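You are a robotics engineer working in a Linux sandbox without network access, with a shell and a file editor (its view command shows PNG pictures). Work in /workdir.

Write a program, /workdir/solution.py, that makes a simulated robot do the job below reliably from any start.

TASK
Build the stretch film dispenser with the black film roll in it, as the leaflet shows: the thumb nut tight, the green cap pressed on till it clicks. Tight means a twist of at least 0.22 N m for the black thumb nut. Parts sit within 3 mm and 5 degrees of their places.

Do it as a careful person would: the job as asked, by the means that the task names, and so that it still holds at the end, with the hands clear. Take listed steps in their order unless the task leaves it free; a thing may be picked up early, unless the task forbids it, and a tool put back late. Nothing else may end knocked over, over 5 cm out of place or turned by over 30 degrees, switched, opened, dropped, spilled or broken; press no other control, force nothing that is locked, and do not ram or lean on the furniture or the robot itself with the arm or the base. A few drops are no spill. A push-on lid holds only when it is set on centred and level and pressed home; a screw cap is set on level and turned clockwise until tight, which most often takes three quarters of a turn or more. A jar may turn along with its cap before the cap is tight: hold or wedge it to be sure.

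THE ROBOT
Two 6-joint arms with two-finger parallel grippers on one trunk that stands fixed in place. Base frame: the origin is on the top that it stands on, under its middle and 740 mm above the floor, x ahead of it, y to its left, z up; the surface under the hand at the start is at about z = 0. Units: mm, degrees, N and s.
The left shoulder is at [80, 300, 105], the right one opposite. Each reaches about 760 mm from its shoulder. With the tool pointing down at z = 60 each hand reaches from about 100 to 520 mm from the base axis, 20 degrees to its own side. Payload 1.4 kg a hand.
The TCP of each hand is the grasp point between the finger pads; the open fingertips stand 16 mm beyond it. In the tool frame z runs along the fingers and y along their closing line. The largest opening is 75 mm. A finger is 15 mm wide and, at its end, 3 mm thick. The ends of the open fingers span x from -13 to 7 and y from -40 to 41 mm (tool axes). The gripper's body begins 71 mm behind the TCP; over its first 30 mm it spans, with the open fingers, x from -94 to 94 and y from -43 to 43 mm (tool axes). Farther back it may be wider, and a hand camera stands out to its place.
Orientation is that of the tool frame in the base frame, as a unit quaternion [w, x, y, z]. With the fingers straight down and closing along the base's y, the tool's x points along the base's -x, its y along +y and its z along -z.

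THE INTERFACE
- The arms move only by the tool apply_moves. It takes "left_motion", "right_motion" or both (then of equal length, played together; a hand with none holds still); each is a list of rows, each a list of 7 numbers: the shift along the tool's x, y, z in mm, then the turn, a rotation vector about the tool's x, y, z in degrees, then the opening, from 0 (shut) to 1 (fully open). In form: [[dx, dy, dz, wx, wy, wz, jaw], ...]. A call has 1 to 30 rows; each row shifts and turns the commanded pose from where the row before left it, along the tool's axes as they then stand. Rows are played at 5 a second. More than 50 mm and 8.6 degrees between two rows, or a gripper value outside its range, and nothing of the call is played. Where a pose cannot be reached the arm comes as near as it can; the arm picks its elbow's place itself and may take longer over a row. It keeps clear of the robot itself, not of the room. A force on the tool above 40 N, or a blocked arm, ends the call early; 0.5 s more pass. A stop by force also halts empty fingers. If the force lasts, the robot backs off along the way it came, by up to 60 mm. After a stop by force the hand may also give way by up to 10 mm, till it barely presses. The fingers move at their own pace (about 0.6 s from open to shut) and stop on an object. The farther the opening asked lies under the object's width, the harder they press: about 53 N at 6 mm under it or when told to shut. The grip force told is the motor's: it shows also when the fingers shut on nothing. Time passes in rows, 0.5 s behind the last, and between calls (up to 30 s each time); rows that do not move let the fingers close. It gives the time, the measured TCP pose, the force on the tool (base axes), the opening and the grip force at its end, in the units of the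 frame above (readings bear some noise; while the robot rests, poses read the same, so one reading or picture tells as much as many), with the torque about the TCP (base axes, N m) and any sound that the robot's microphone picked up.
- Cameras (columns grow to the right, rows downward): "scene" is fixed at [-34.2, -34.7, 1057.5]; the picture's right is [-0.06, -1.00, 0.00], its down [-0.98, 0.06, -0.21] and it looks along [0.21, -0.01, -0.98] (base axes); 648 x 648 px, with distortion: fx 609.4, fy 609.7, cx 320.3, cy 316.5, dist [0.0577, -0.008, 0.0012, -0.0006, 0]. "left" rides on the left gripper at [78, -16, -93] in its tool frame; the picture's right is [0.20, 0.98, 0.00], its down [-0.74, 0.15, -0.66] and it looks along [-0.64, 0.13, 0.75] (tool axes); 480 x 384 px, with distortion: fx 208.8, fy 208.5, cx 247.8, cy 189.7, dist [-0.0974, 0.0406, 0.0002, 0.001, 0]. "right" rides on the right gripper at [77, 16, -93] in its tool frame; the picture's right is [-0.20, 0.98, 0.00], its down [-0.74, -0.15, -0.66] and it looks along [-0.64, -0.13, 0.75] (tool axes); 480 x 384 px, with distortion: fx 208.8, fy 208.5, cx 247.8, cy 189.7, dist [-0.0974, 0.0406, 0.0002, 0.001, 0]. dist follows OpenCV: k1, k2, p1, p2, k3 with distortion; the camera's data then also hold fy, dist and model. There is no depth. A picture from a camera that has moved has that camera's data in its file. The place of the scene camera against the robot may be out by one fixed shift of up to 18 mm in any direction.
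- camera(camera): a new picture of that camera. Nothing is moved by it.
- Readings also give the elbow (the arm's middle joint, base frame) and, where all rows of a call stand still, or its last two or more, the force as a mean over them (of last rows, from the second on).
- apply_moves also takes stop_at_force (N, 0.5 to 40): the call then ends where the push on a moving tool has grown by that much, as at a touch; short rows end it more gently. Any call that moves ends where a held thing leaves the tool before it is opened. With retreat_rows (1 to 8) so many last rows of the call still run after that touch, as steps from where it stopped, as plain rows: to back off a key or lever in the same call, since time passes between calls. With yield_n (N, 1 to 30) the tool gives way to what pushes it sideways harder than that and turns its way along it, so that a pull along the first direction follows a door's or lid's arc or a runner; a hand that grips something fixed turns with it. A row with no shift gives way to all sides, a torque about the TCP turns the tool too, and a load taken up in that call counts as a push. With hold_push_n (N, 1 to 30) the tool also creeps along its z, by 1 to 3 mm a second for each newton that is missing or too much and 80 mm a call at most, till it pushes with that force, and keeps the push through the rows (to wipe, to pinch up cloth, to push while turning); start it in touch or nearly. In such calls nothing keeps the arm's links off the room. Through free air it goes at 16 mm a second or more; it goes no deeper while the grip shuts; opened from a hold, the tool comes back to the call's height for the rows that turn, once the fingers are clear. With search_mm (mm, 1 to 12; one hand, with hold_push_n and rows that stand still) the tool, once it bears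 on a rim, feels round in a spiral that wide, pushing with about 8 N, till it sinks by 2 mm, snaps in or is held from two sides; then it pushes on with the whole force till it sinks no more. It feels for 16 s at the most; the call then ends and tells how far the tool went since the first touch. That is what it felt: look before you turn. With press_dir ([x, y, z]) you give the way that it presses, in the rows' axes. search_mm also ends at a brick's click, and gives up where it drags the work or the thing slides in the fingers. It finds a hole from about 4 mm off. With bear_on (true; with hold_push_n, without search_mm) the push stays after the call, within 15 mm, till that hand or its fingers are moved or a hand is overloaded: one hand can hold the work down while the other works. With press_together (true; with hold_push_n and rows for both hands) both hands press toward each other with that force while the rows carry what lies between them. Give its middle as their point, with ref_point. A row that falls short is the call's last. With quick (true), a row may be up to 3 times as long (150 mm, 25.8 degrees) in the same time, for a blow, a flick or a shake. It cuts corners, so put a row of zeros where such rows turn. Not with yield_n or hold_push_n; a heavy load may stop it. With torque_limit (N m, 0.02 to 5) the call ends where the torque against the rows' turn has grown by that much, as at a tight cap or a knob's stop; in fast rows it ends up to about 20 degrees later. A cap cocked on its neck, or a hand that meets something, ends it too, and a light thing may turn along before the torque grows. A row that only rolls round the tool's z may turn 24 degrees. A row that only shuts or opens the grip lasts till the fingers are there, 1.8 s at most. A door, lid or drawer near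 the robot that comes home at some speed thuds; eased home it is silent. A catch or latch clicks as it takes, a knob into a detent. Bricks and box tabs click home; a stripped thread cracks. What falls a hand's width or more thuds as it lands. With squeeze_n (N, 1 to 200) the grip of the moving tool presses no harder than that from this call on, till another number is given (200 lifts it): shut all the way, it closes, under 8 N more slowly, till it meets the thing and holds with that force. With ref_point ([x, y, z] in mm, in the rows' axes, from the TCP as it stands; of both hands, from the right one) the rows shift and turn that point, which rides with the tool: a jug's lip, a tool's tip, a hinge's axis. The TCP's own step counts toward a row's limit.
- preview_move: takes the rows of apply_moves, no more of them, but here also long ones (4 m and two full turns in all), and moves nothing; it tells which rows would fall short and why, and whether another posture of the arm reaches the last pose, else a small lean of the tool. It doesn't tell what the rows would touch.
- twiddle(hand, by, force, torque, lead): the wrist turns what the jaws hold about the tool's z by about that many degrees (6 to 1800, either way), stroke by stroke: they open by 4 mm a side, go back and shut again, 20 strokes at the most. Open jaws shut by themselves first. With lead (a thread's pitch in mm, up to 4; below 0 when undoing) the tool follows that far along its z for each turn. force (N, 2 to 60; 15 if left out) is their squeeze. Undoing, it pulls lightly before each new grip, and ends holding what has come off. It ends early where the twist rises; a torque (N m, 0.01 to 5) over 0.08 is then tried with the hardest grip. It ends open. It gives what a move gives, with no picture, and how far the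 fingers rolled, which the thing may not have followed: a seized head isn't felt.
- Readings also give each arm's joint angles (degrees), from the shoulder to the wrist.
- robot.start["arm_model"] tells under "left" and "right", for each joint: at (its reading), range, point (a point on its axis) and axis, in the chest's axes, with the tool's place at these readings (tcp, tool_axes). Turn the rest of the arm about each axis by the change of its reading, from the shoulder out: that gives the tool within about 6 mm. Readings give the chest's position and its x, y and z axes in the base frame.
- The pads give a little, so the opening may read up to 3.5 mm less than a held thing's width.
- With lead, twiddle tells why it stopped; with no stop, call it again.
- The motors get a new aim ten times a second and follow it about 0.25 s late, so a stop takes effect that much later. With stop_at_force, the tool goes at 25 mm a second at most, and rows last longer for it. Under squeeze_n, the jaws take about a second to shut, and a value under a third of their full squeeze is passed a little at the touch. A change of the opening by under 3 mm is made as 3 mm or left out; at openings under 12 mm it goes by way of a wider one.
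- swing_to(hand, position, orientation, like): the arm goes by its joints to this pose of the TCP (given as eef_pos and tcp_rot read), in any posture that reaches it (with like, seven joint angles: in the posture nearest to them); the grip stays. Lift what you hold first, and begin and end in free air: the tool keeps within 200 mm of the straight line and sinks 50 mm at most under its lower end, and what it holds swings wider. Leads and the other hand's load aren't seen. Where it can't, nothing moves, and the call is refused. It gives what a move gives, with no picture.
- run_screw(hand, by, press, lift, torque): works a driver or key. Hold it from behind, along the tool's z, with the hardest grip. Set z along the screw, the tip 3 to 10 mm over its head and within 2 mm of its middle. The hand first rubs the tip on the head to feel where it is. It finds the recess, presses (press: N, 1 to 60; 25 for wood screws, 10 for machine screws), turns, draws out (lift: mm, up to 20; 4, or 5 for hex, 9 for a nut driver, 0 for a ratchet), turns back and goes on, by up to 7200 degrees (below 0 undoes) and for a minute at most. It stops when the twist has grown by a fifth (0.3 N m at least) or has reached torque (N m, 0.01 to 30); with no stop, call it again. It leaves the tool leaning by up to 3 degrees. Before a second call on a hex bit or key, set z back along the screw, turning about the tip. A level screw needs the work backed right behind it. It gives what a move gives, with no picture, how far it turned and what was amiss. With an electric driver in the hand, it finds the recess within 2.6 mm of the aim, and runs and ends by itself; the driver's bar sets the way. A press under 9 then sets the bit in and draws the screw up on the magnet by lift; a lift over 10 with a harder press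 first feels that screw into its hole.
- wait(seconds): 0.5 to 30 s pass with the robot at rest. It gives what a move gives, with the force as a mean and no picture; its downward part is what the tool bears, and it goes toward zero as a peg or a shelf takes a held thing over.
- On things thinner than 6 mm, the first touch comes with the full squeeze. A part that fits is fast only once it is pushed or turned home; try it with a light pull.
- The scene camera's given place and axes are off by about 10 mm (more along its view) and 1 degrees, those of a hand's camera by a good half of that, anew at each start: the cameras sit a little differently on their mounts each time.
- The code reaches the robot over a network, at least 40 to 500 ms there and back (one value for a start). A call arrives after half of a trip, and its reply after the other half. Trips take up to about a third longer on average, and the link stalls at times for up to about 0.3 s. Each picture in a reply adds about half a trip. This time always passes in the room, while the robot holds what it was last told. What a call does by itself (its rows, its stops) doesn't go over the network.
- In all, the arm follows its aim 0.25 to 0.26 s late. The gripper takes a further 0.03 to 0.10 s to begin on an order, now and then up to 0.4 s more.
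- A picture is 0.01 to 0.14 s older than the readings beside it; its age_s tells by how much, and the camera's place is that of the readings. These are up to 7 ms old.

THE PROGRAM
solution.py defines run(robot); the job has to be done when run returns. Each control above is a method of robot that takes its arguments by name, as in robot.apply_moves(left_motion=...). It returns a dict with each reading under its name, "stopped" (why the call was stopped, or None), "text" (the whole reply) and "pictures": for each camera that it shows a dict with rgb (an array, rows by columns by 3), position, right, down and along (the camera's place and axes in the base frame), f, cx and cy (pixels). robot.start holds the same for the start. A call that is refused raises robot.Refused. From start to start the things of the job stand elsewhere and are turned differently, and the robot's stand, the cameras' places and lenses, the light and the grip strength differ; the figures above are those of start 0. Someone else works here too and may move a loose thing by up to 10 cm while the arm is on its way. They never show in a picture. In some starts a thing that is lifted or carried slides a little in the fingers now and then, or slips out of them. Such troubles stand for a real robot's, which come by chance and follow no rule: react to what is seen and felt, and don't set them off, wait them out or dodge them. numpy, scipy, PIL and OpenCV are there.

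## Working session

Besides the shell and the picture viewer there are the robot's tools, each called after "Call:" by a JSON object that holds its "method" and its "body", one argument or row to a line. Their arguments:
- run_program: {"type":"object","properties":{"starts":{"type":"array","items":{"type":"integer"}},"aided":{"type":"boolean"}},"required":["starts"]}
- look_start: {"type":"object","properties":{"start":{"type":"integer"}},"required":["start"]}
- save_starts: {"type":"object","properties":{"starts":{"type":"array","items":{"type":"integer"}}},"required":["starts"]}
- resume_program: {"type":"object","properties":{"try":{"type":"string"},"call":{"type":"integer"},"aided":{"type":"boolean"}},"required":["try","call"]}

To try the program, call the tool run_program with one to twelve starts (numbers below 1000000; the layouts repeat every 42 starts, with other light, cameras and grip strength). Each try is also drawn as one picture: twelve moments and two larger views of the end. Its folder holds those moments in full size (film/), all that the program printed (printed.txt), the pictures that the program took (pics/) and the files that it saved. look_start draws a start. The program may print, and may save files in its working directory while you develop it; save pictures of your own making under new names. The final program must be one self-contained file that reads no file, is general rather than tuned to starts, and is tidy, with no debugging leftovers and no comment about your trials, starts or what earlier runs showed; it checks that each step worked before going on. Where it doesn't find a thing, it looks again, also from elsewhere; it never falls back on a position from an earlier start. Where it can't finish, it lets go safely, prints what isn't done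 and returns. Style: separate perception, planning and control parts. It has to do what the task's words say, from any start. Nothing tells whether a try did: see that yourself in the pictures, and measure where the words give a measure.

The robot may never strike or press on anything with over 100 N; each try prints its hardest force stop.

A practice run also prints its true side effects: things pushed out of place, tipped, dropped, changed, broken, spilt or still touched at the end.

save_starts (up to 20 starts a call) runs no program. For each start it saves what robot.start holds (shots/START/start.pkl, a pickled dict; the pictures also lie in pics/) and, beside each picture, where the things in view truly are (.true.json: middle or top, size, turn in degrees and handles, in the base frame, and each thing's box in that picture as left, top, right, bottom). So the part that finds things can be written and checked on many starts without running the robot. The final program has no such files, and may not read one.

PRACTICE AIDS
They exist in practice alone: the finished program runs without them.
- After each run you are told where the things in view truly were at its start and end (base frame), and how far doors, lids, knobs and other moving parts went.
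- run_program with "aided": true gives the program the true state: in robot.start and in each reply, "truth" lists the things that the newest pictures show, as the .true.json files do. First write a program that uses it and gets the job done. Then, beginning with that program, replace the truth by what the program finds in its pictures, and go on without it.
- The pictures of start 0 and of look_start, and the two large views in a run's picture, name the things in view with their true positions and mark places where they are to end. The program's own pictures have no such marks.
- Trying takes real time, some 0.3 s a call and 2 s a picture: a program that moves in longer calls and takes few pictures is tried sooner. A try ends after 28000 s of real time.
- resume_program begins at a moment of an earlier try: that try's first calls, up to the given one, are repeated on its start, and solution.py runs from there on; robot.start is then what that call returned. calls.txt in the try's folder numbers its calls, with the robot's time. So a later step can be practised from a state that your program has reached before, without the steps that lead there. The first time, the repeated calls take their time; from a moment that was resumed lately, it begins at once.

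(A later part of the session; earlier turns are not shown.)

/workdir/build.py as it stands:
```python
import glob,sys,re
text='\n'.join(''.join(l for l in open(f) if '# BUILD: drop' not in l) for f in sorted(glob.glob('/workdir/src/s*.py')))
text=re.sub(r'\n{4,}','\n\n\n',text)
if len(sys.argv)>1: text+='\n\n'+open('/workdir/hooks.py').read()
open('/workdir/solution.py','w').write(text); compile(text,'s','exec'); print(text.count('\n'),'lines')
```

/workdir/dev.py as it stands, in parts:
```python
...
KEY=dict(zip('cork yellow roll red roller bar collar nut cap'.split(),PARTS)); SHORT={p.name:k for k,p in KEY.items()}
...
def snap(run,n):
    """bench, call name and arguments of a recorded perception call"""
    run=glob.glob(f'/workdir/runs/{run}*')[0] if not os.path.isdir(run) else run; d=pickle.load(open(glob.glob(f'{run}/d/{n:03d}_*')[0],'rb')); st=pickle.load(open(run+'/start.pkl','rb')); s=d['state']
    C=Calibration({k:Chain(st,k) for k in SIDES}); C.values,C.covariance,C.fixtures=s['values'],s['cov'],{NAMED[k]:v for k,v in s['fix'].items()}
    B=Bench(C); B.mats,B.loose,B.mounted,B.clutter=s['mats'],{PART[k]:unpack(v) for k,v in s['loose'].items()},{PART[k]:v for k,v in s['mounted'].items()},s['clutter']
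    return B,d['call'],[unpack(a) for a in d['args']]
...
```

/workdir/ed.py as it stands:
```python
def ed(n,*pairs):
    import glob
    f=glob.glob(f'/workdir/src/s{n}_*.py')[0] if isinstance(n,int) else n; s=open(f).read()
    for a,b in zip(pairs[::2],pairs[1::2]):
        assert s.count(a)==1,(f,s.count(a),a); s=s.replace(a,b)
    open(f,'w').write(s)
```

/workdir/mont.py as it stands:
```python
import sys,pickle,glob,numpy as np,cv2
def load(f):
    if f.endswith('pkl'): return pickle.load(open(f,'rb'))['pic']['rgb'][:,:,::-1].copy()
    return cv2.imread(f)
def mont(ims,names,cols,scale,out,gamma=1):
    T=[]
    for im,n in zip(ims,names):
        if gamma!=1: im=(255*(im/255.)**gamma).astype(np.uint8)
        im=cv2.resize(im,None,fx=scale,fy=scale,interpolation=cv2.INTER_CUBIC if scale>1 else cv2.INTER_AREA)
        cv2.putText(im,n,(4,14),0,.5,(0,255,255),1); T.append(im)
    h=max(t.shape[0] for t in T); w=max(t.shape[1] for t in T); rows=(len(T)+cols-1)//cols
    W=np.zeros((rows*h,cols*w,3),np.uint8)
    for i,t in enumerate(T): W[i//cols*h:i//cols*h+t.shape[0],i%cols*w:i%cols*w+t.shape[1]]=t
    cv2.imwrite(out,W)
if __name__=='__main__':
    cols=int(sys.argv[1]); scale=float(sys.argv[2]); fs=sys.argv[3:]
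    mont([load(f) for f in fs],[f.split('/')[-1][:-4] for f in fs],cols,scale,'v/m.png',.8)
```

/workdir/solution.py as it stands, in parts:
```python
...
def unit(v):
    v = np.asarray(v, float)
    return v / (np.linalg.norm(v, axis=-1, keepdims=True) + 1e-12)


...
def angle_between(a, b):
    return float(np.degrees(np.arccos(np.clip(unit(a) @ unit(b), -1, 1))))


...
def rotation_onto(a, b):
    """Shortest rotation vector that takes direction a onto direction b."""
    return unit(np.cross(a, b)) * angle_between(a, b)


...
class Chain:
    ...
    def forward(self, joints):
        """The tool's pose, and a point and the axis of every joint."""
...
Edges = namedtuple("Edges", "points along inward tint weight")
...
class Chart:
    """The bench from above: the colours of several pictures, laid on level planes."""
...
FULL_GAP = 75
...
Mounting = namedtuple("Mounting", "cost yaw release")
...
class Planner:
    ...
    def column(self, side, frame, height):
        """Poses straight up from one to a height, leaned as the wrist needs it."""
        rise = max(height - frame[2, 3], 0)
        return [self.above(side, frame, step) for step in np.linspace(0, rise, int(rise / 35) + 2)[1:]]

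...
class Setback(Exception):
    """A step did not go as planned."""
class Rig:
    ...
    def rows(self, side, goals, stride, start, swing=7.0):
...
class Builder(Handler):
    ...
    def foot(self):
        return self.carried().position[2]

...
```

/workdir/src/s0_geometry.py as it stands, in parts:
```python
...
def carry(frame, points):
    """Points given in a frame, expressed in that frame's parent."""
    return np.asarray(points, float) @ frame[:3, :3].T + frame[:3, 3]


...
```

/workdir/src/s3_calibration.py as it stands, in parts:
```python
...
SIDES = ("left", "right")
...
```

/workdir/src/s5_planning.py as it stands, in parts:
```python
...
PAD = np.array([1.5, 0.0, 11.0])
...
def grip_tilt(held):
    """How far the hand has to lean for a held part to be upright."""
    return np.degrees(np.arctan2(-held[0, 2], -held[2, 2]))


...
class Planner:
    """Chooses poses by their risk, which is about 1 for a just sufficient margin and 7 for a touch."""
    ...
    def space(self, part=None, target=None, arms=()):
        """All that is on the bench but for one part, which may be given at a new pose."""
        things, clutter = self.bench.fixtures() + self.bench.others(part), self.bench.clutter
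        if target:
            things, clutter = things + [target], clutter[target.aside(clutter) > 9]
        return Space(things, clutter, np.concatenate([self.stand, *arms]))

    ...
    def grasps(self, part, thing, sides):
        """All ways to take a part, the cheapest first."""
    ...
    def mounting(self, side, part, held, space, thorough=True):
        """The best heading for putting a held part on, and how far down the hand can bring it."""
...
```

```bash
cd /workdir; for s in 0 2 4 6; do echo == $s; ./lg 053_start$s | sed -n '/TOPPLED/,$p' | grep -E "roll |roll\[|SETBACK|DETOUR|bring_over" | cut -c1-170 | grep -v "measure" | tail -9; done
```

```text
== 0
 191 320 plan_fetch roll left cost 1.0 tilt 72 head -60 gap 74 0s
 196 329 #24 examine roll moved [-0.6 -0.3 3.1] lean 89 sup 0.83 rel [-136.5 83.5] truth [-135. 82.] z-11.0 tilt90 0.7s
 199 336 plan_fetch roll left cost 0.9 tilt 71 head -62 gap 74 1s
 202 342 #25 examine roll moved [0.1 -0.2 0.4] lean 89 sup 0.86 rel [-136.5 83.3] truth [-135. 82.] z-11.0 tilt90 0.7s
 203 342 plan_fetch roll left cost 0.9 tilt 71 head -62 gap 74 1s
 205 345 #26 examine roll moved [0. 0.1 -0.1] lean 89 sup 0.86 rel [-136.5 83.4] truth [-135. 82.] z-11.0 tilt90 0.6s
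 208 349 #27 examine roll moved [-0.2 -0.2 1.] lean 90 sup 0.84 rel [-136.7 83.3] truth [-135. 82.] z-11.0 tilt90 0.6s
 221 370 bring_over Mounting(cost=0.0, yaw=50, release=38) ['left', 'right'] 1s
 258 410 attempt =========== roll True 12s
== 2
 108 202 bring_over Mounting(cost=0.3, yaw=140, release=111) ['right', 'left'] 1s
 156 272 bring_over Mounting(cost=0.3, yaw=140, release=115) ['right', 'left'] 1s
 180 302 plan_fetch roll left cost 0.3 tilt 45 head -45 gap 74 1s
 183 308 #23 examine roll moved [3.6 4.1 0.3] lean 0 sup 0.93 rel [-45. 187.] truth [-45. 186.] z0.0 tilt0 0.5s
 184 308 plan_fetch roll left cost 0.3 tilt 45 head -45 gap 74 1s
 186 310 #24 examine roll moved [0. -0.1 -0.] lean 0 sup 0.94 rel [-45. 186.8] truth [-45. 186.] z0.0 tilt0 0.6s
 189 314 #25 examine roll moved [-0.7 -0.2 0.3] lean 0 sup 0.82 rel [-45.7 186.5] truth [-45. 186.] z0.0 tilt0 0.3s
 204 335 bring_over Mounting(cost=0.0, yaw=30, release=38) ['left', 'right'] 1s
 245 376 attempt =========== roll True 12s
== 4
 204 362 plan_fetch roll right cost 0.9 tilt 60 head -251 gap 74 1s
 207 369 #26 examine roll moved [1. 0.5 -1.2] lean 89 sup 0.90 rel [-119.6 -107.9] truth [-118. -106.] z-9.0 tilt90 0.7s
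 211 377 plan_fetch roll right cost 0.9 tilt 59 head -251 gap 74 0s
 214 384 #27 examine roll moved [-0.4 -0.1 0.3] lean 90 sup 0.84 rel [-120. -107.9] truth [-118. -106.] z-9.0 tilt90 0.6s
 215 384 plan_fetch roll right cost 0.9 tilt 60 head -251 gap 74 1s
 217 386 #28 examine roll moved [-0.4 0.3 0.] lean 90 sup 0.90 rel [-120.4 -107.6] truth [-118. -106.] z-9.0 tilt90 0.6s
 220 390 #29 examine roll moved [-0.5 0.1 1.9] lean 89 sup 0.89 rel [-120.9 -107.5] truth [-118. -106.] z-9.0 tilt90 0.6s
 234 412 bring_over Mounting(cost=0.1, yaw=110, release=38) ['right', 'left'] 1s
 267 449 attempt =========== roll True 14s
== 6
 102 206 bring_over Mounting(cost=0.3, yaw=140, release=107) ['right', 'left'] 0s
 154 286 bring_over Mounting(cost=0.3, yaw=40, release=115) ['left', 'right'] 1s
 181 322 plan_fetch roll left cost 0.4 tilt 38 head -15 gap 74 1s
 185 331 #23 examine roll moved [1.7 -2.3 5.1] lean 0 sup 0.91 rel [-117. 196.] truth [-120. 194.] z0.0 tilt0 0.6s
 186 331 plan_fetch roll left cost 0.4 tilt 38 head -15 gap 74 1s
 188 334 #24 examine roll moved [0.1 0.6 -0.1] lean 0 sup 0.87 rel [-117. 196.6] truth [-120. 194.] z0.0 tilt0 0.7s
 192 339 #25 examine roll moved [-0.8 -0.2 0.2] lean 0 sup 0.86 rel [-118. 196.3] truth [-120. 194.] z0.0 tilt0 0.4s
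 204 358 bring_over Mounting(cost=0.1, yaw=40, release=38) ['left', 'right'] 1s
 245 403 attempt =========== roll True 12s
```

```bash
cd /workdir; for d in runs/052*; do echo "$(basename $d) torque-stops $(grep -c 'torque' $d/log.txt) snap $(grep -c 'snap' $d/log.txt) crack $(grep -ci 'crack' $d/log.txt) thud $(grep -c thud $d/log.txt)"; done; ./lg 052_start72 | sed -n '/=== collar/,$p' | grep -vE "examine|plan_fetch" | tail -48 | cut -c1-200
```

```text
052_start119 torque-stops 2 snap 1 crack 0 thud 1
052_start66 torque-stops 2 snap 1 crack 0 thud 1
052_start67 torque-stops 0 snap 0 crack 0 thud 0
052_start69 torque-stops 2 snap 1 crack 0 thud 1
052_start70 torque-stops 2 snap 1 crack 0 thud 1
052_start71 torque-stops 2 snap 1 crack 0 thud 0
052_start72 torque-stops 2 snap 1 crack 0 thud 0
052_start73 torque-stops 2 snap 1 crack 0 thud 0
052_start74 torque-stops 2 snap 1 crack 0 thud 1
052_start76 torque-stops 2 snap 1 crack 0 thud 0
052_start78 torque-stops 2 snap 1 crack 0 thud 1
052_start87 torque-stops 2 snap 1 crack 0 thud 0
 485 659 lower to 210.0 in base [1.5 43. 208.3] axis [-0.3 -0.2] 0s
 487 659 #70 measure nut moved [0.5 0.2 -0.1] in base [1.8 43.5 208.2] axis [-0.8 -0.2] sup 0.82 truth [2. 43.] z207.0 tilt2 2.1s
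 490 662 #71 measure nut moved [0.9 0.3 0.3] in base [0.6 43.7 201.2] axis [-0.4 -0.4] sup 0.87 truth [1. 43.] z199.0 tilt2 2.8s
 491 666 align (0, 0) off [0.1 0.4 -1.] 5s
 493 668 thread foot 191.1 5s
 495 670 lower to 190 in base [-0.3 43.6 191.] axis [-0.1 0.4] 0s
 499 672 #72 measure nut moved [-0.9 0.3 1.7] in base [-0.7 43. 191.7] axis [-0.1 0.1] sup 0.84 truth [0. 43.] z190.0 tilt0 2.4s
 505 684 #73 measure nut moved [-0.3 0.8 -0.1] in base [-0.2 42.5 191.5] axis [-0.3 -0.2] sup 0.87 truth [0. 43.] z190.0 tilt0 2.2s
 515 702 #74 measure nut moved [-1.3 -1. -0.3] in base [-0.2 42.6 191.2] axis [-0.1 -0.2] sup 0.86 truth [0. 43.] z190.0 tilt0 2.0s
 521 718 #75 measure nut moved [-1.1 -0.9 0.1] in base [-0.2 42.5 191.3] axis [0.5 -0.1] sup 0.89 truth [0. 43.] z190.0 tilt0 2.8s
 527 734 #76 measure nut moved [0.5 0.1 -0.5] in base [0.2 42.9 190.8] axis [-0.4 -0.3] sup 0.86 truth [0. 43.] z189.0 tilt0 2.2s
 536 752 #77 measure nut moved [-0.7 -1.4 -0.] in base [-0.1 42.5 190.7] axis [0.4 0.3] sup 0.84 truth [0. 43.] z189.0 tilt0 2.9s
 542 768 #78 measure nut moved [-0.2 0.1 -0.4] in base [-0.1 42.8 190.3] axis [0.4 -0.1] sup 0.86 truth [0. 43.] z188.0 tilt0 2.3s
 547 782 #79 measure nut moved [-0. -0.2 -0.5] in base [-0.1 42.7 189.8] axis [0.5 -0.] sup 0.86 truth [0. 43.] z188.0 tilt0 1.4s
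 552 796 #80 measure nut moved [0.4 -0.1 -0.5] in base [0.1 42.7 189.4] axis [0.3 0.] sup 0.91 truth [0. 43.] z187.0 tilt0 1.6s
 559 812 #81 measure nut moved [0.1 -0.2 -0.5] in base [0.2 42.9 188.8] axis [-0.1 0.4] sup 0.91 truth [0. 43.] z187.0 tilt0 2.0s
 566 828 #82 measure nut moved [-0.3 -0.5 -0.1] in base [-0.1 42.7 188.7] axis [0.6 0.2] sup 0.87 truth [0. 43.] z187.0 tilt0 2.6s
 572 844 #83 measure nut moved [-0.1 -0.2 -0.5] in base [0. 42.8 188.2] axis [0.5 0.] sup 0.89 truth [0. 43.] z186.0 tilt0 2.4s
 578 860 #84 measure nut moved [-0.2 -0.4 -0.4] in base [-0.1 42.7 187.8] axis [0.6 0.3] sup 0.87 truth [0. 43.] z186.0 tilt0 2.4s
 584 875 #85 measure nut moved [0.7 -0.2 -0.7] in base [0.3 42.9 187.1] axis [-0.5 -0.4] sup 0.91 truth [0. 43.] z185.0 tilt0 1.5s
 590 890 #86 measure nut moved [-0.3 -0.3 -0.2] in base [-0.1 42.7 186.9] axis [0.5 0.2] sup 0.91 truth [0. 43.] z185.0 tilt0 1.1s
 595 904 #87 measure nut moved [-0.4 -0.4 -0.5] in base [-0.1 42.6 186.4] axis [0.6 0.1] sup 0.85 truth [0. 43.] z185.0 tilt0 1.1s
 601 918 #88 measure nut moved [0.1 -0.3 -0.4] in base [-0.1 42.7 186.] axis [0.6 -0.1] sup 0.87 truth [0. 43.] z184.0 tilt0 1.0s
 607 932 #89 measure nut moved [0.2 -0.2 -0.5] in base [-0. 42.7 185.6] axis [0.5 0.1] sup 0.90 truth [0. 43.] z184.0 tilt0 1.0s
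 612 946 #90 measure nut moved [-0. -0.4 -0.5] in base [-0. 42.6 185.1] axis [0.2 0.1] sup 0.82 truth [0. 43.] z183.0 tilt0 1.0s
 621 962 #91 measure nut moved [-0.4 -0.5 -0.2] in base [-0.1 42.6 184.9] axis [0.7 0.3] sup 0.91 truth [0. 43.] z183.0 tilt0 1.1s
 624 970 >> ['left_motion'] ['stopped in row 11 (left hand): the torque grew by the amount asked; the commanded pose is now the measured one']
 627 974 #92 measure nut moved [0.4 0.4 -0.4] in base [0.1 42.8 184.5] axis [-0.2 -0.1] sup 0.78 truth [0. 43.] z183.0 tilt0 1.0s
 630 978 >> ['left_motion'] ['stopped in row 4 (left hand): the torque grew by the amount asked; the commanded pose is now the measured one']
 633 981 #93 measure nut moved [-0.5 -1. 0.2] in base [-0.1 42.8 184.8] axis [0.5 -0.2] sup 0.80 truth [0. 43.] z183.0 tilt0 2.3s
 634 984 tighten 41s
 634 984 attempt =========== nut True 61s
 659 1023 reach_for at [0.7 -0.2 10.5] 14s
 663 1030 take gap 16.6 14s
 668 1037 #97 follow_base right True [0.5 -2.5 -2.7] 0.2s
 668 1037 bring_over Mounting(cost=0.0, yaw=40, release=173) ['left', 'right'] 0s
 670 1037 #98 measure cap moved [-4.8 2.6 1.] in base [-4.8 -38.6 220.1] axis [-1.8 1.3] sup 0.91 truth [-5. -38.] z219.0 tilt1 0.7s
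 672 1040 lower to 194.0 in base [-0.9 -43.3 192.8] axis [-0.2 0.1] 0s
 674 1040 #99 measure cap moved [-0.1 0.2 0.6] in base [-1.2 -43.5 193.5] axis [-0.5 -0.1] sup 0.92 truth [-1. -44.] z193.0 tilt3 1.1s
 680 1044 #100 measure cap moved [0.1 0.2 0.2] in base [0.3 -42.9 186.1] axis [-0.2 -0.1] sup 0.86 truth [1. -43.] z185.0 tilt3 1.2s
 680 1044 align (0, 0) off [0.3 0.1 0.1] 2s
 682 1048 thread foot 175.1 2s
 684 1050 lower to 173 in base [0.2 -41.9 173.8] axis [-0.5 0.4] 0s
 688 1052 #101 measure cap moved [0.1 1.6 0.6] in base [-0.1 -42.4 173.6] axis [-0.3 0.3] sup 0.85 truth [0. -42.] z173.0 tilt0 1.4s
 693 1062 #102 measure cap moved [0.8 -1.1 0.] in base [0.2 -43.4 173.7] axis [-0.1 -0.] sup 0.82 truth [0. -42.] z173.0 tilt0 0.9s
 699 1075 >> ['right_motion'] ['heard: snap']
 701 1077 press 1s
 701 1077 attempt =========== cap True 20s
```

```bash
cd /workdir; for d in runs/052* runs/049*; do ./lg $(basename $d) | grep -B7 thud | grep -E "bring_over|thud" | tr '\n' ' ' | cut -c1-200; echo -n " / "; ./lg $(basename $d) | grep bring_over | head -2 | grep -o "release=[0-9.]*" | tr '\n' ' '; echo $(basename $d); done; ./lg 052_start66 | grep -B12 -A3 thud | cut -c1-180
```

```text
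 73 133 >> ['left_motion'] ['heard: thud'] 
 / release=115 release=111 052_start119
 75 131 >> ['left_motion'] ['heard: thud'] 
 / release=107 release=111 052_start66
 / release=107 release=103 052_start67
 55 108 bring_over Mounting(cost=0.3, yaw=150, release=107) ['right', 'left'] 1s  71 125 >> ['right_motion'] ['heard: thud'] 
 / release=107 release=111 052_start69
 399 624 >> ['right_motion'] ['heard: thud'] 
 / release=107 release=111 052_start70
 / release=107 release=99 052_start71
 / release=107 release=111 052_start72
 / release=115 release=103 052_start73
 75 130 >> ['left_motion'] ['heard: thud'] 
 / release=107 release=111 052_start74
 / release=103 release=111 052_start76
 81 152 >> ['right_motion'] ['heard: thud'] 
 / release=103 release=115 052_start78
 / release=107 release=115 052_start87
 67 125 >> ['left_motion'] ['heard: thud'] 
 / release=107 release=111 049_start43
 77 163 >> ['left_motion'] ['heard: thud'] 
 / release=107 release=115 049_start44
 75 146 >> ['left_motion'] ['heard: thud']  121 226 >> ['left_motion'] ['heard: thud'] 
 / release=107 release=115 049_start48
 / release=107 release=111 049_start51
 72 150 >> ['right_motion'] ['heard: thud'] 
 / release=107 release=111 049_start53
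 79 133 >> ['left_motion'] ['heard: thud']  136 207 >> ['left_motion'] ['heard: thud'] 
 / release=107 release=115 049_start54
 / release=115 release=111 049_start55
 / release=107 release=111 049_start57
 / release=107 release=111 049_start58
 67 159 >> ['left_motion'] ['heard: thud'] 
 / release=107 release=111 049_start60
 / release=107 release=115 049_start61
 / release=107 release=115 049_start62
 39 88 #4 examine cork moved [0.1 0. 0.6] lean 0 sup 0.75 rel [-67.6 187.7] truth [-68. 188.] z0.0 tilt0 0.7s
 42 92 reach_for at [-0.2 0.2 8.5] 4s
 45 98 take gap 51.5 4s
 50 105 #5 follow_base right True [-1.8 0.3 0.1] 0.2s
 50 105 bring_over Mounting(cost=0.3, yaw=50, release=107) ['left', 'right'] 1s
 52 105 #6 measure cork moved [0.4 -0.6 0.4] in base [2.8 41. 217.7] axis [-2.7 1.3] sup 0.62 truth [2. 41.] z215.0 tilt1 1.2s
 55 110 lower to 210.0 in base [0.2 43.4 208.] axis [0.2 -0.2] 0s
 57 110 #7 measure cork moved [0.9 -1.9 -0.3] in base [0.4 42. 207.8] axis [2.8 -1.6] sup 0.67 truth [-1. 42.] z205.0 tilt4 1.3s
 64 115 #8 measure cork moved [0.8 0.5 -0.8] in base [0.6 44.3 201.5] axis [0. -0.2] sup 0.67 truth [-1. 45.] z200.0 tilt0 1.4s
 67 120 align (0, 0) off [0.4 -0.2 0.6] 3s
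 69 122 thread foot 186.6 3s
 74 129 lower to 107 in base [-0.2 41.5 106.] axis [-0.3 0.3] 0s
 75 131 >> ['left_motion'] ['heard: thud']
 78 133 #9 measure cork moved [-0.1 -0.2 -2.] in base [0.1 42.9 16.] axis [-0.1 -0.2] sup 0.94 truth [0. 42.] z18.0 tilt0 1.0s
 78 133 attempt =========== cork True 56s
 81 141 plan_fetch yellow left cost 0.2 tilt 30 head -75 gap 75 2s
```

```bash
cd /workdir; export OMP_NUM_THREADS=1 OPENBLAS_NUM_THREADS=1; cat > c16.py <<'E'
from dev import *
for run in ('052_start66','052_start69','052_start74'):
    B,_,_=snap(run,2); P=Planner(B.calibration.chains,B,lambda *a:True)
    for k in ('cork','yellow'):
        p=KEY[k]; th=B.loose[p]
        for tilt in (30,34,41,48,55,62):
            q=replace(p,tilt=tilt); B.loose[q]=B.loose.pop(p)
            opts=[o for o in P.grasps(q,th,SIDES) if abs(grip_tilt(o.held)-tilt)<1]
            if opts:
                o=opts[0]; m=P.mounting(o.side,q,o.held,P.space(q)); print(run,k,tilt,o.side,'grasp %.2f'%o.cost,'pad z %.1f'%carry(o.frame,PAD)[2],m)
            B.loose[p]=B.loose.pop(q)
E
python3 c16.py
```

```text
052_start66 cork 30 left grasp 0.17 pad z 8.8 Mounting(cost=np.float64(0.409747641923342), yaw=50, release=115)
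052_start66 cork 34 left grasp 0.18 pad z 8.9 Mounting(cost=np.float64(0.37768362119765114), yaw=50, release=107)
052_start66 cork 41 left grasp 0.39 pad z 9.1 Mounting(cost=np.float64(0.36144212266757497), yaw=50, release=103)
052_start66 cork 48 left grasp 7.97 pad z 9.1 Mounting(cost=np.float64(0.2969335080703656), yaw=50, release=87)
052_start66 cork 55 left grasp 376.52 pad z 9.0 Mounting(cost=np.float64(0.264109868371978), yaw=50, release=79)
052_start66 cork 62 left grasp 403.72 pad z 8.8 Mounting(cost=np.float64(0.11892717127041232), yaw=50, release=43)
052_start66 yellow 30 left grasp 0.13 pad z 8.8 Mounting(cost=np.float64(0.35374764192334207), yaw=50, release=111)
052_start66 yellow 34 left grasp 0.13 pad z 8.9 Mounting(cost=np.float64(0.337682304193045), yaw=50, release=107)
052_start66 yellow 41 left grasp 0.29 pad z 9.1 Mounting(cost=np.float64(0.3214407982539368), yaw=50, release=103)
052_start66 yellow 48 left grasp 7.84 pad z 9.1 Mounting(cost=np.float64(0.25693218315554933), yaw=50, release=87)
052_start66 yellow 55 left grasp 376.37 pad z 9.0 Mounting(cost=np.float64(0.22410854990174267), yaw=50, release=79)
052_start66 yellow 62 left grasp 403.55 pad z 8.8 Mounting(cost=np.float64(0.07892586570593693), yaw=50, release=43)
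052_start69 cork 30 right grasp 0.47 pad z 8.8 Mounting(cost=np.float64(0.41854176173669577), yaw=150, release=115)
052_start69 cork 34 right grasp 0.47 pad z 8.9 Mounting(cost=np.float64(0.38464404941650077), yaw=150, release=107)
052_start69 cork 41 right grasp 0.63 pad z 9.1 Mounting(cost=np.float64(0.36797365371392743), yaw=150, release=103)
052_start69 cork 48 right grasp 8.17 pad z 9.1 Mounting(cost=np.float64(0.3385061798969996), yaw=160, release=87)
052_start69 cork 55 right grasp 376.67 pad z 9.0 Mounting(cost=np.float64(0.3798974525082984), yaw=110, release=79)
052_start69 cork 62 right grasp 403.83 pad z 8.8 Mounting(cost=np.float64(0.2550372691969603), yaw=110, release=51)
052_start69 yellow 30 left grasp 0.17 pad z 8.8 Mounting(cost=np.float64(0.35794909266067815), yaw=50, release=111)
052_start69 yellow 34 left grasp 0.19 pad z 8.9 Mounting(cost=np.float64(0.34189247343249635), yaw=50, release=107)
052_start69 yellow 41 left grasp 0.36 pad z 9.1 Mounting(cost=np.float64(0.3255998077430357), yaw=50, release=103)
052_start69 yellow 48 left grasp 7.95 pad z 9.1 Mounting(cost=np.float64(0.26094102325866697), yaw=50, release=87)
052_start69 yellow 55 left grasp 376.51 pad z 9.0 Mounting(cost=np.float64(0.2278457416597427), yaw=50, release=79)
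052_start69 yellow 62 left grasp 403.72 pad z 8.8 Mounting(cost=np.float64(0.08224728954582905), yaw=50, release=43)
052_start74 cork 30 left grasp 2.19 pad z 8.8 Mounting(cost=np.float64(0.3994646847438366), yaw=60, release=115)
052_start74 cork 34 left grasp 2.37 pad z 8.9 Mounting(cost=np.float64(0.3674094392507069), yaw=60, release=107)
052_start74 cork 41 left grasp 2.89 pad z 9.1 Mounting(cost=np.float64(0.35141288260576714), yaw=60, release=103)
052_start74 cork 48 right grasp 22.74 pad z 9.1 Mounting(cost=np.float64(0.3170353909896784), yaw=160, release=87)
052_start74 cork 55 left grasp 377.01 pad z 9.0 Mounting(cost=np.float64(0.25534999087619603), yaw=60, release=79)
052_start74 cork 62 left grasp 404.04 pad z 8.8 Mounting(cost=np.float64(0.11126699710135719), yaw=60, release=43)
052_start74 yellow 30 left grasp 0.36 pad z 8.8 Mounting(cost=np.float64(0.3434646847438366), yaw=60, release=111)
052_start74 yellow 34 left grasp 0.37 pad z 8.9 Mounting(cost=np.float64(0.3274094392507069), yaw=60, release=107)
052_start74 yellow 41 left grasp 0.54 pad z 9.1 Mounting(cost=np.float64(0.31141155819212896), yaw=60, release=103)
052_start74 yellow 48 left grasp 8.09 pad z 9.1 Mounting(cost=np.float64(0.24739454614597378), yaw=60, release=87)
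052_start74 yellow 55 left grasp 376.63 pad z 9.0 Mounting(cost=np.float64(0.21534867240596034), yaw=60, release=79)
052_start74 yellow 62 left grasp 403.82 pad z 8.8 Mounting(cost=np.float64(0.0872656915368819), yaw=60, release=47)
```

```bash
cd /workdir; python3 - <<'E'
from ed import ed
ed(7,'''        if tilt is None:
            raise Setback(f"no room to turn''','''        if tilt is None or len(headings) < 3:
            raise Setback(f"no room to turn''',
'''            except Setback as setback:''','''            except (Setback, np.linalg.LinAlgError) as setback:''')
E
python3 build.py; python3 -m pyflakes solution.py 2>&1 | head; awk 'length>120{print FILENAME":"FNR": "length}' solution.py; python3 - <<'E'
import ast,re,collections
src=open('/workdir/solution.py').read(); t=ast.parse(src)
words=collections.Counter(re.findall(r'[A-Za-z_][A-Za-z_0-9]*',re.sub(r'""".*?"""|#[^\n]*','',src,flags=re.S)))
print([w for w,c in words.items() if c==1 and any((isinstance(n,(ast.FunctionDef,ast.ClassDef)) and n.name==w) or (isinstance(n,ast.Name) and n.id==w and isinstance(n.ctx,ast.Store)) or (isinstance(n,ast.arg) and n.arg==w) or (isinstance(n,ast.alias) and n.name==w) or (isinstance(n,ast.Attribute) and n.attr==w and isinstance(n.ctx,ast.Store)) for n in ast.walk(t))])
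for f in ast.walk(t):
    if isinstance(f,ast.FunctionDef):
        st={n.id for n in ast.walk(f) if isinstance(n,ast.Name) and isinstance(n.ctx,ast.Store)}|{a.arg for a in f.args.args}
        ld={n.id for n in ast.walk(f) if isinstance(n,ast.Name) and isinstance(n.ctx,ast.Load)}
        u=st-ld-{'_','self'}
        if u: print(f.name,u)
E
grep -n "#" solution.py | grep -v "=====" | cut -c1-160
```

```text
2218 lines
python3.13: No module named pyflakes
solution.py:785: 126
solution.py:1133: 128
solution.py:1177: 121
solution.py:1261: 123
solution.py:1470: 121
solution.py:1531: 121
solution.py:1603: 122
solution.py:1629: 121
solution.py:1711: 122
solution.py:1855: 121
['numpy', 'rotation_onto']
hides {'eye', 'grow'}
22:# Geometry
199:# Knowledge: the shapes of the kit and of the hand
202:# Samples on the edges of a body: place, direction, a direction toward the body's inside, the way in
203:# which the colour changes on going inside (zeros: any way), and how much each sample counts.
427:# The base's own y runs from the post to the spindle.
523:# A colour is a set of windows, each with a range for the logarithms of red to green, of blue to green
524:# and of the brightness, all taken relative to the mat's.
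583:# Perception: pictures and the fitting of bodies to them
587:# What is read of one arm: the tool's pose, the joint angles and the opening.
711:# The fitted values, their covariance and how well they explain the picture;
712:# per body, the number of samples that met an edge, and of all its visible samples.
801:# Perception: where the hands, the cameras and the fixtures truly are
1051:# Perception: finding things on the bench
1163:# A part as fitted to a picture, and how much speaks for that.
1356:# Planning: hand poses and routes that keep clear of everything
1364:# A way to take a part: the tool's pose, its opening, and the part's pose in the tool's frame.
1366:# A way to put a part on: its heading on the base, and the height of its foot when it is let go.
1643:# Control: moving the hands to true poses
1772:# The job
1775:# A part in a hand, with its pose in the tool's frame.
```

```bash
cd /workdir; awk 'length>120{print FNR": "$0}' solution.py
```

```text
785:         edges, pixels, normals, slopes = Edges(*(column[slid] for column in edges)), pixels[slid], normals[slid], slopes[slid]
1133:                     sums = [cv2.matchTemplate(np.pad(image, slack), np.float32(kernel), cv2.TM_CCORR) for image in (like, seen)]
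1177:         feet = np.array([np.linalg.norm(Chart.CELLS - chain.foot[:2], axis=-1) for chain in calibration.chains.values()])
1261:         return max((thing for thing in found if thing.support > self.FAINT), key=lambda thing: thing.support, default=None)
1470:         frames = [chain.forward(joints)[0] for joints in np.linspace(first, last, int(abs(last - first).max() / 14) + 2)]
1531:         """The best grasp of a part, and None if it can go on from there, else spots where it is to be set down first."""
1603:             best = min(best, Mounting(cost + 0.004 * thorough * (release - seat), yaw, release), key=lambda way: way.cost)
1629:                 best = min(best, (risks[chosen].mean() - 0.2 * chosen.sum(), tilt, headings[chosen]), key=lambda b: b[0])
1711:             motion = [[*map(float, row), self.opening[side] / FULL_GAP] for row in rows[first:first + self.ROWS_PER_CALL]]
1855:         """Looks over the bench with all cameras, each time from other places. Finds the fixtures; gives the pictures."""
```

```bash
cd /workdir; python3 - <<'E'
from ed import ed
ed(0,'''def rotation_onto(a, b):
    """Shortest rotation vector that takes direction a onto direction b."""
    return unit(np.cross(a, b)) * angle_between(a, b)


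''','',
'''Parts: geometry, knowledge (sizes of the kit and the hand), perception, planning, control, the job.''',
'''Sections: geometry, knowledge (the shapes of the kit and the hand), perception, planning, control, the job.''')
ed(2,'''        edges, pixels, normals, slopes = Edges(*(column[slid] for column in edges)), pixels[slid], normals[slid], slopes[slid]
''','''        edges = Edges(*(column[slid] for column in edges))
        pixels, normals, slopes = pixels[slid], normals[slid], slopes[slid]
''')
ed(4,'''                    sums = [cv2.matchTemplate(np.pad(image, slack), np.float32(kernel), cv2.TM_CCORR) for image in (like, seen)]
''','''                    sums = [cv2.matchTemplate(np.pad(image, slack), np.float32(kernel), cv2.TM_CCORR)
                            for image in (like, seen)]
''','''        feet = np.array([np.linalg.norm(Chart.CELLS - chain.foot[:2], axis=-1) for chain in calibration.chains.values()])
        self.off_robot = (feet.min(0) > 115) & (np.linalg.norm(Chart.CELLS, axis=-1) > 65)
        self.in_reach = self.off_robot & (feet.min(0) < 600)
''','''        feet = [chain.foot[:2] for chain in calibration.chains.values()]
        from_feet = np.min([np.linalg.norm(Chart.CELLS - foot, axis=-1) for foot in feet], axis=0)
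        self.off_robot = (from_feet > 115) & (np.linalg.norm(Chart.CELLS, axis=-1) > 65)
        self.in_reach = self.off_robot & (from_feet < 600)
''','''        return max((thing for thing in found if thing.support > self.FAINT), key=lambda thing: thing.support, default=None)
''','''        found = [thing for thing in found if thing.support > self.FAINT]
        return max(found, key=lambda thing: thing.support, default=None)
''')
ed(5,'''        frames = [chain.forward(joints)[0] for joints in np.linspace(first, last, int(abs(last - first).max() / 14) + 2)]
''','''        count = int(abs(last - first).max() / 14) + 2
        frames = [chain.forward(joints)[0] for joints in np.linspace(first, last, count)]
''','''"""The best grasp of a part, and None if it can go on from there, else spots where it is to be set down first."""''',
'''"""The best grasp of a part, and spots to set it down on first; None for them if it can go on directly."""''',
'''            best = min(best, Mounting(cost + 0.004 * thorough * (release - seat), yaw, release), key=lambda way: way.cost)
''','''            cost += 0.004 * thorough * (release - seat)
            if cost < best.cost:
                best = Mounting(cost, yaw, release)
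''','''                best = min(best, (risks[chosen].mean() - 0.2 * chosen.sum(), tilt, headings[chosen]), key=lambda b: b[0])
''','''                cost = risks[chosen].mean() - 0.2 * chosen.sum()
                if cost < best[0]:
                    best = cost, tilt, headings[chosen]
''')
ed(6,'''        for first in range(0, len(rows), self.ROWS_PER_CALL):
            motion = [[*map(float, row), self.opening[side] / FULL_GAP] for row in rows[first:first + self.ROWS_PER_CALL]]
''','''        jaw = self.opening[side] / FULL_GAP
        for first in range(0, len(rows), self.ROWS_PER_CALL):
            motion = [[*map(float, row), jaw] for row in rows[first:first + self.ROWS_PER_CALL]]
''')
ed(7,'''"""Looks over the bench with all cameras, each time from other places. Finds the fixtures; gives the pictures."""''',
'''"""Finds the fixtures with all cameras, each time from other places, and gives the pictures."""''')
E
python3 build.py; awk 'length>120{print FNR": "$0}' solution.py; grep -nE "open\(|pickle|print\(|truth|start[0-9]|debug|TODO" solution.py; sed -n 1,24p solution.py; sed -n 186,204p solution.py; cp -r src keep/src_v4; cp solution.py keep/solution_v4.py
```

```text
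2223 lines
2211:                print(f"Setback: {setback}")
2219:            print("Not done:", ", ".join(part.name for part in PARTS[number:]))
2222:        print("The dispenser is built.")
"""Builds the stretch film dispenser with two arms.

Sections: geometry, knowledge (the shapes of the kit and the hand), perception, planning, control, the job.
Poses are 4 x 4 matrices in the base frame; lengths are in mm and angles in degrees.
"""
from collections import namedtuple
from contextlib import suppress
from copy import copy
from dataclasses import dataclass, field, replace
from functools import cached_property, lru_cache
from itertools import product

import cv2
import numpy as np
from scipy import ndimage
from scipy.linalg import block_diag
from scipy.spatial import cKDTree
from scipy.spatial.distance import cdist
from scipy.spatial.transform import Rotation

# ======================================================================================
# Geometry
# ======================================================================================

            elif joints[2] - self.zero[2] < self.LEAST_BEND + 2 * room:
                frame = shifted(frame, -8 * outward)
            else:
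                break
        return frame


# ======================================================================================
# Knowledge: the shapes of the kit and of the hand
# ======================================================================================

# Samples on the edges of a body: place, direction, a direction toward the body's inside, the way in
# which the colour changes on going inside (zeros: any way), and how much each sample counts.
Edges = namedtuple("Edges", "points along inward tint weight")

ANY = (0.0, 0.0, 0.0)
DARKER = (-0.58, -0.58, -0.58)
REDDER = (1.0, 0.0, 0.0)
BLUER = (0.0, 0.0, 1.0)
```

```bash
cd /workdir; python3 -c "
import random
r=random.SystemRandom(); s=[r.randrange(1000,999999) for _ in range(8)]; print(s,[x%42 for x in s])"; md5sum solution.py
```

```text
[414238, 327054, 971809, 255135, 848789, 241029, 403211, 83702] [34, 0, 13, 27, 11, 33, 11, 38]
4e6d17e657c192600c850889f69ac106  solution.py
```

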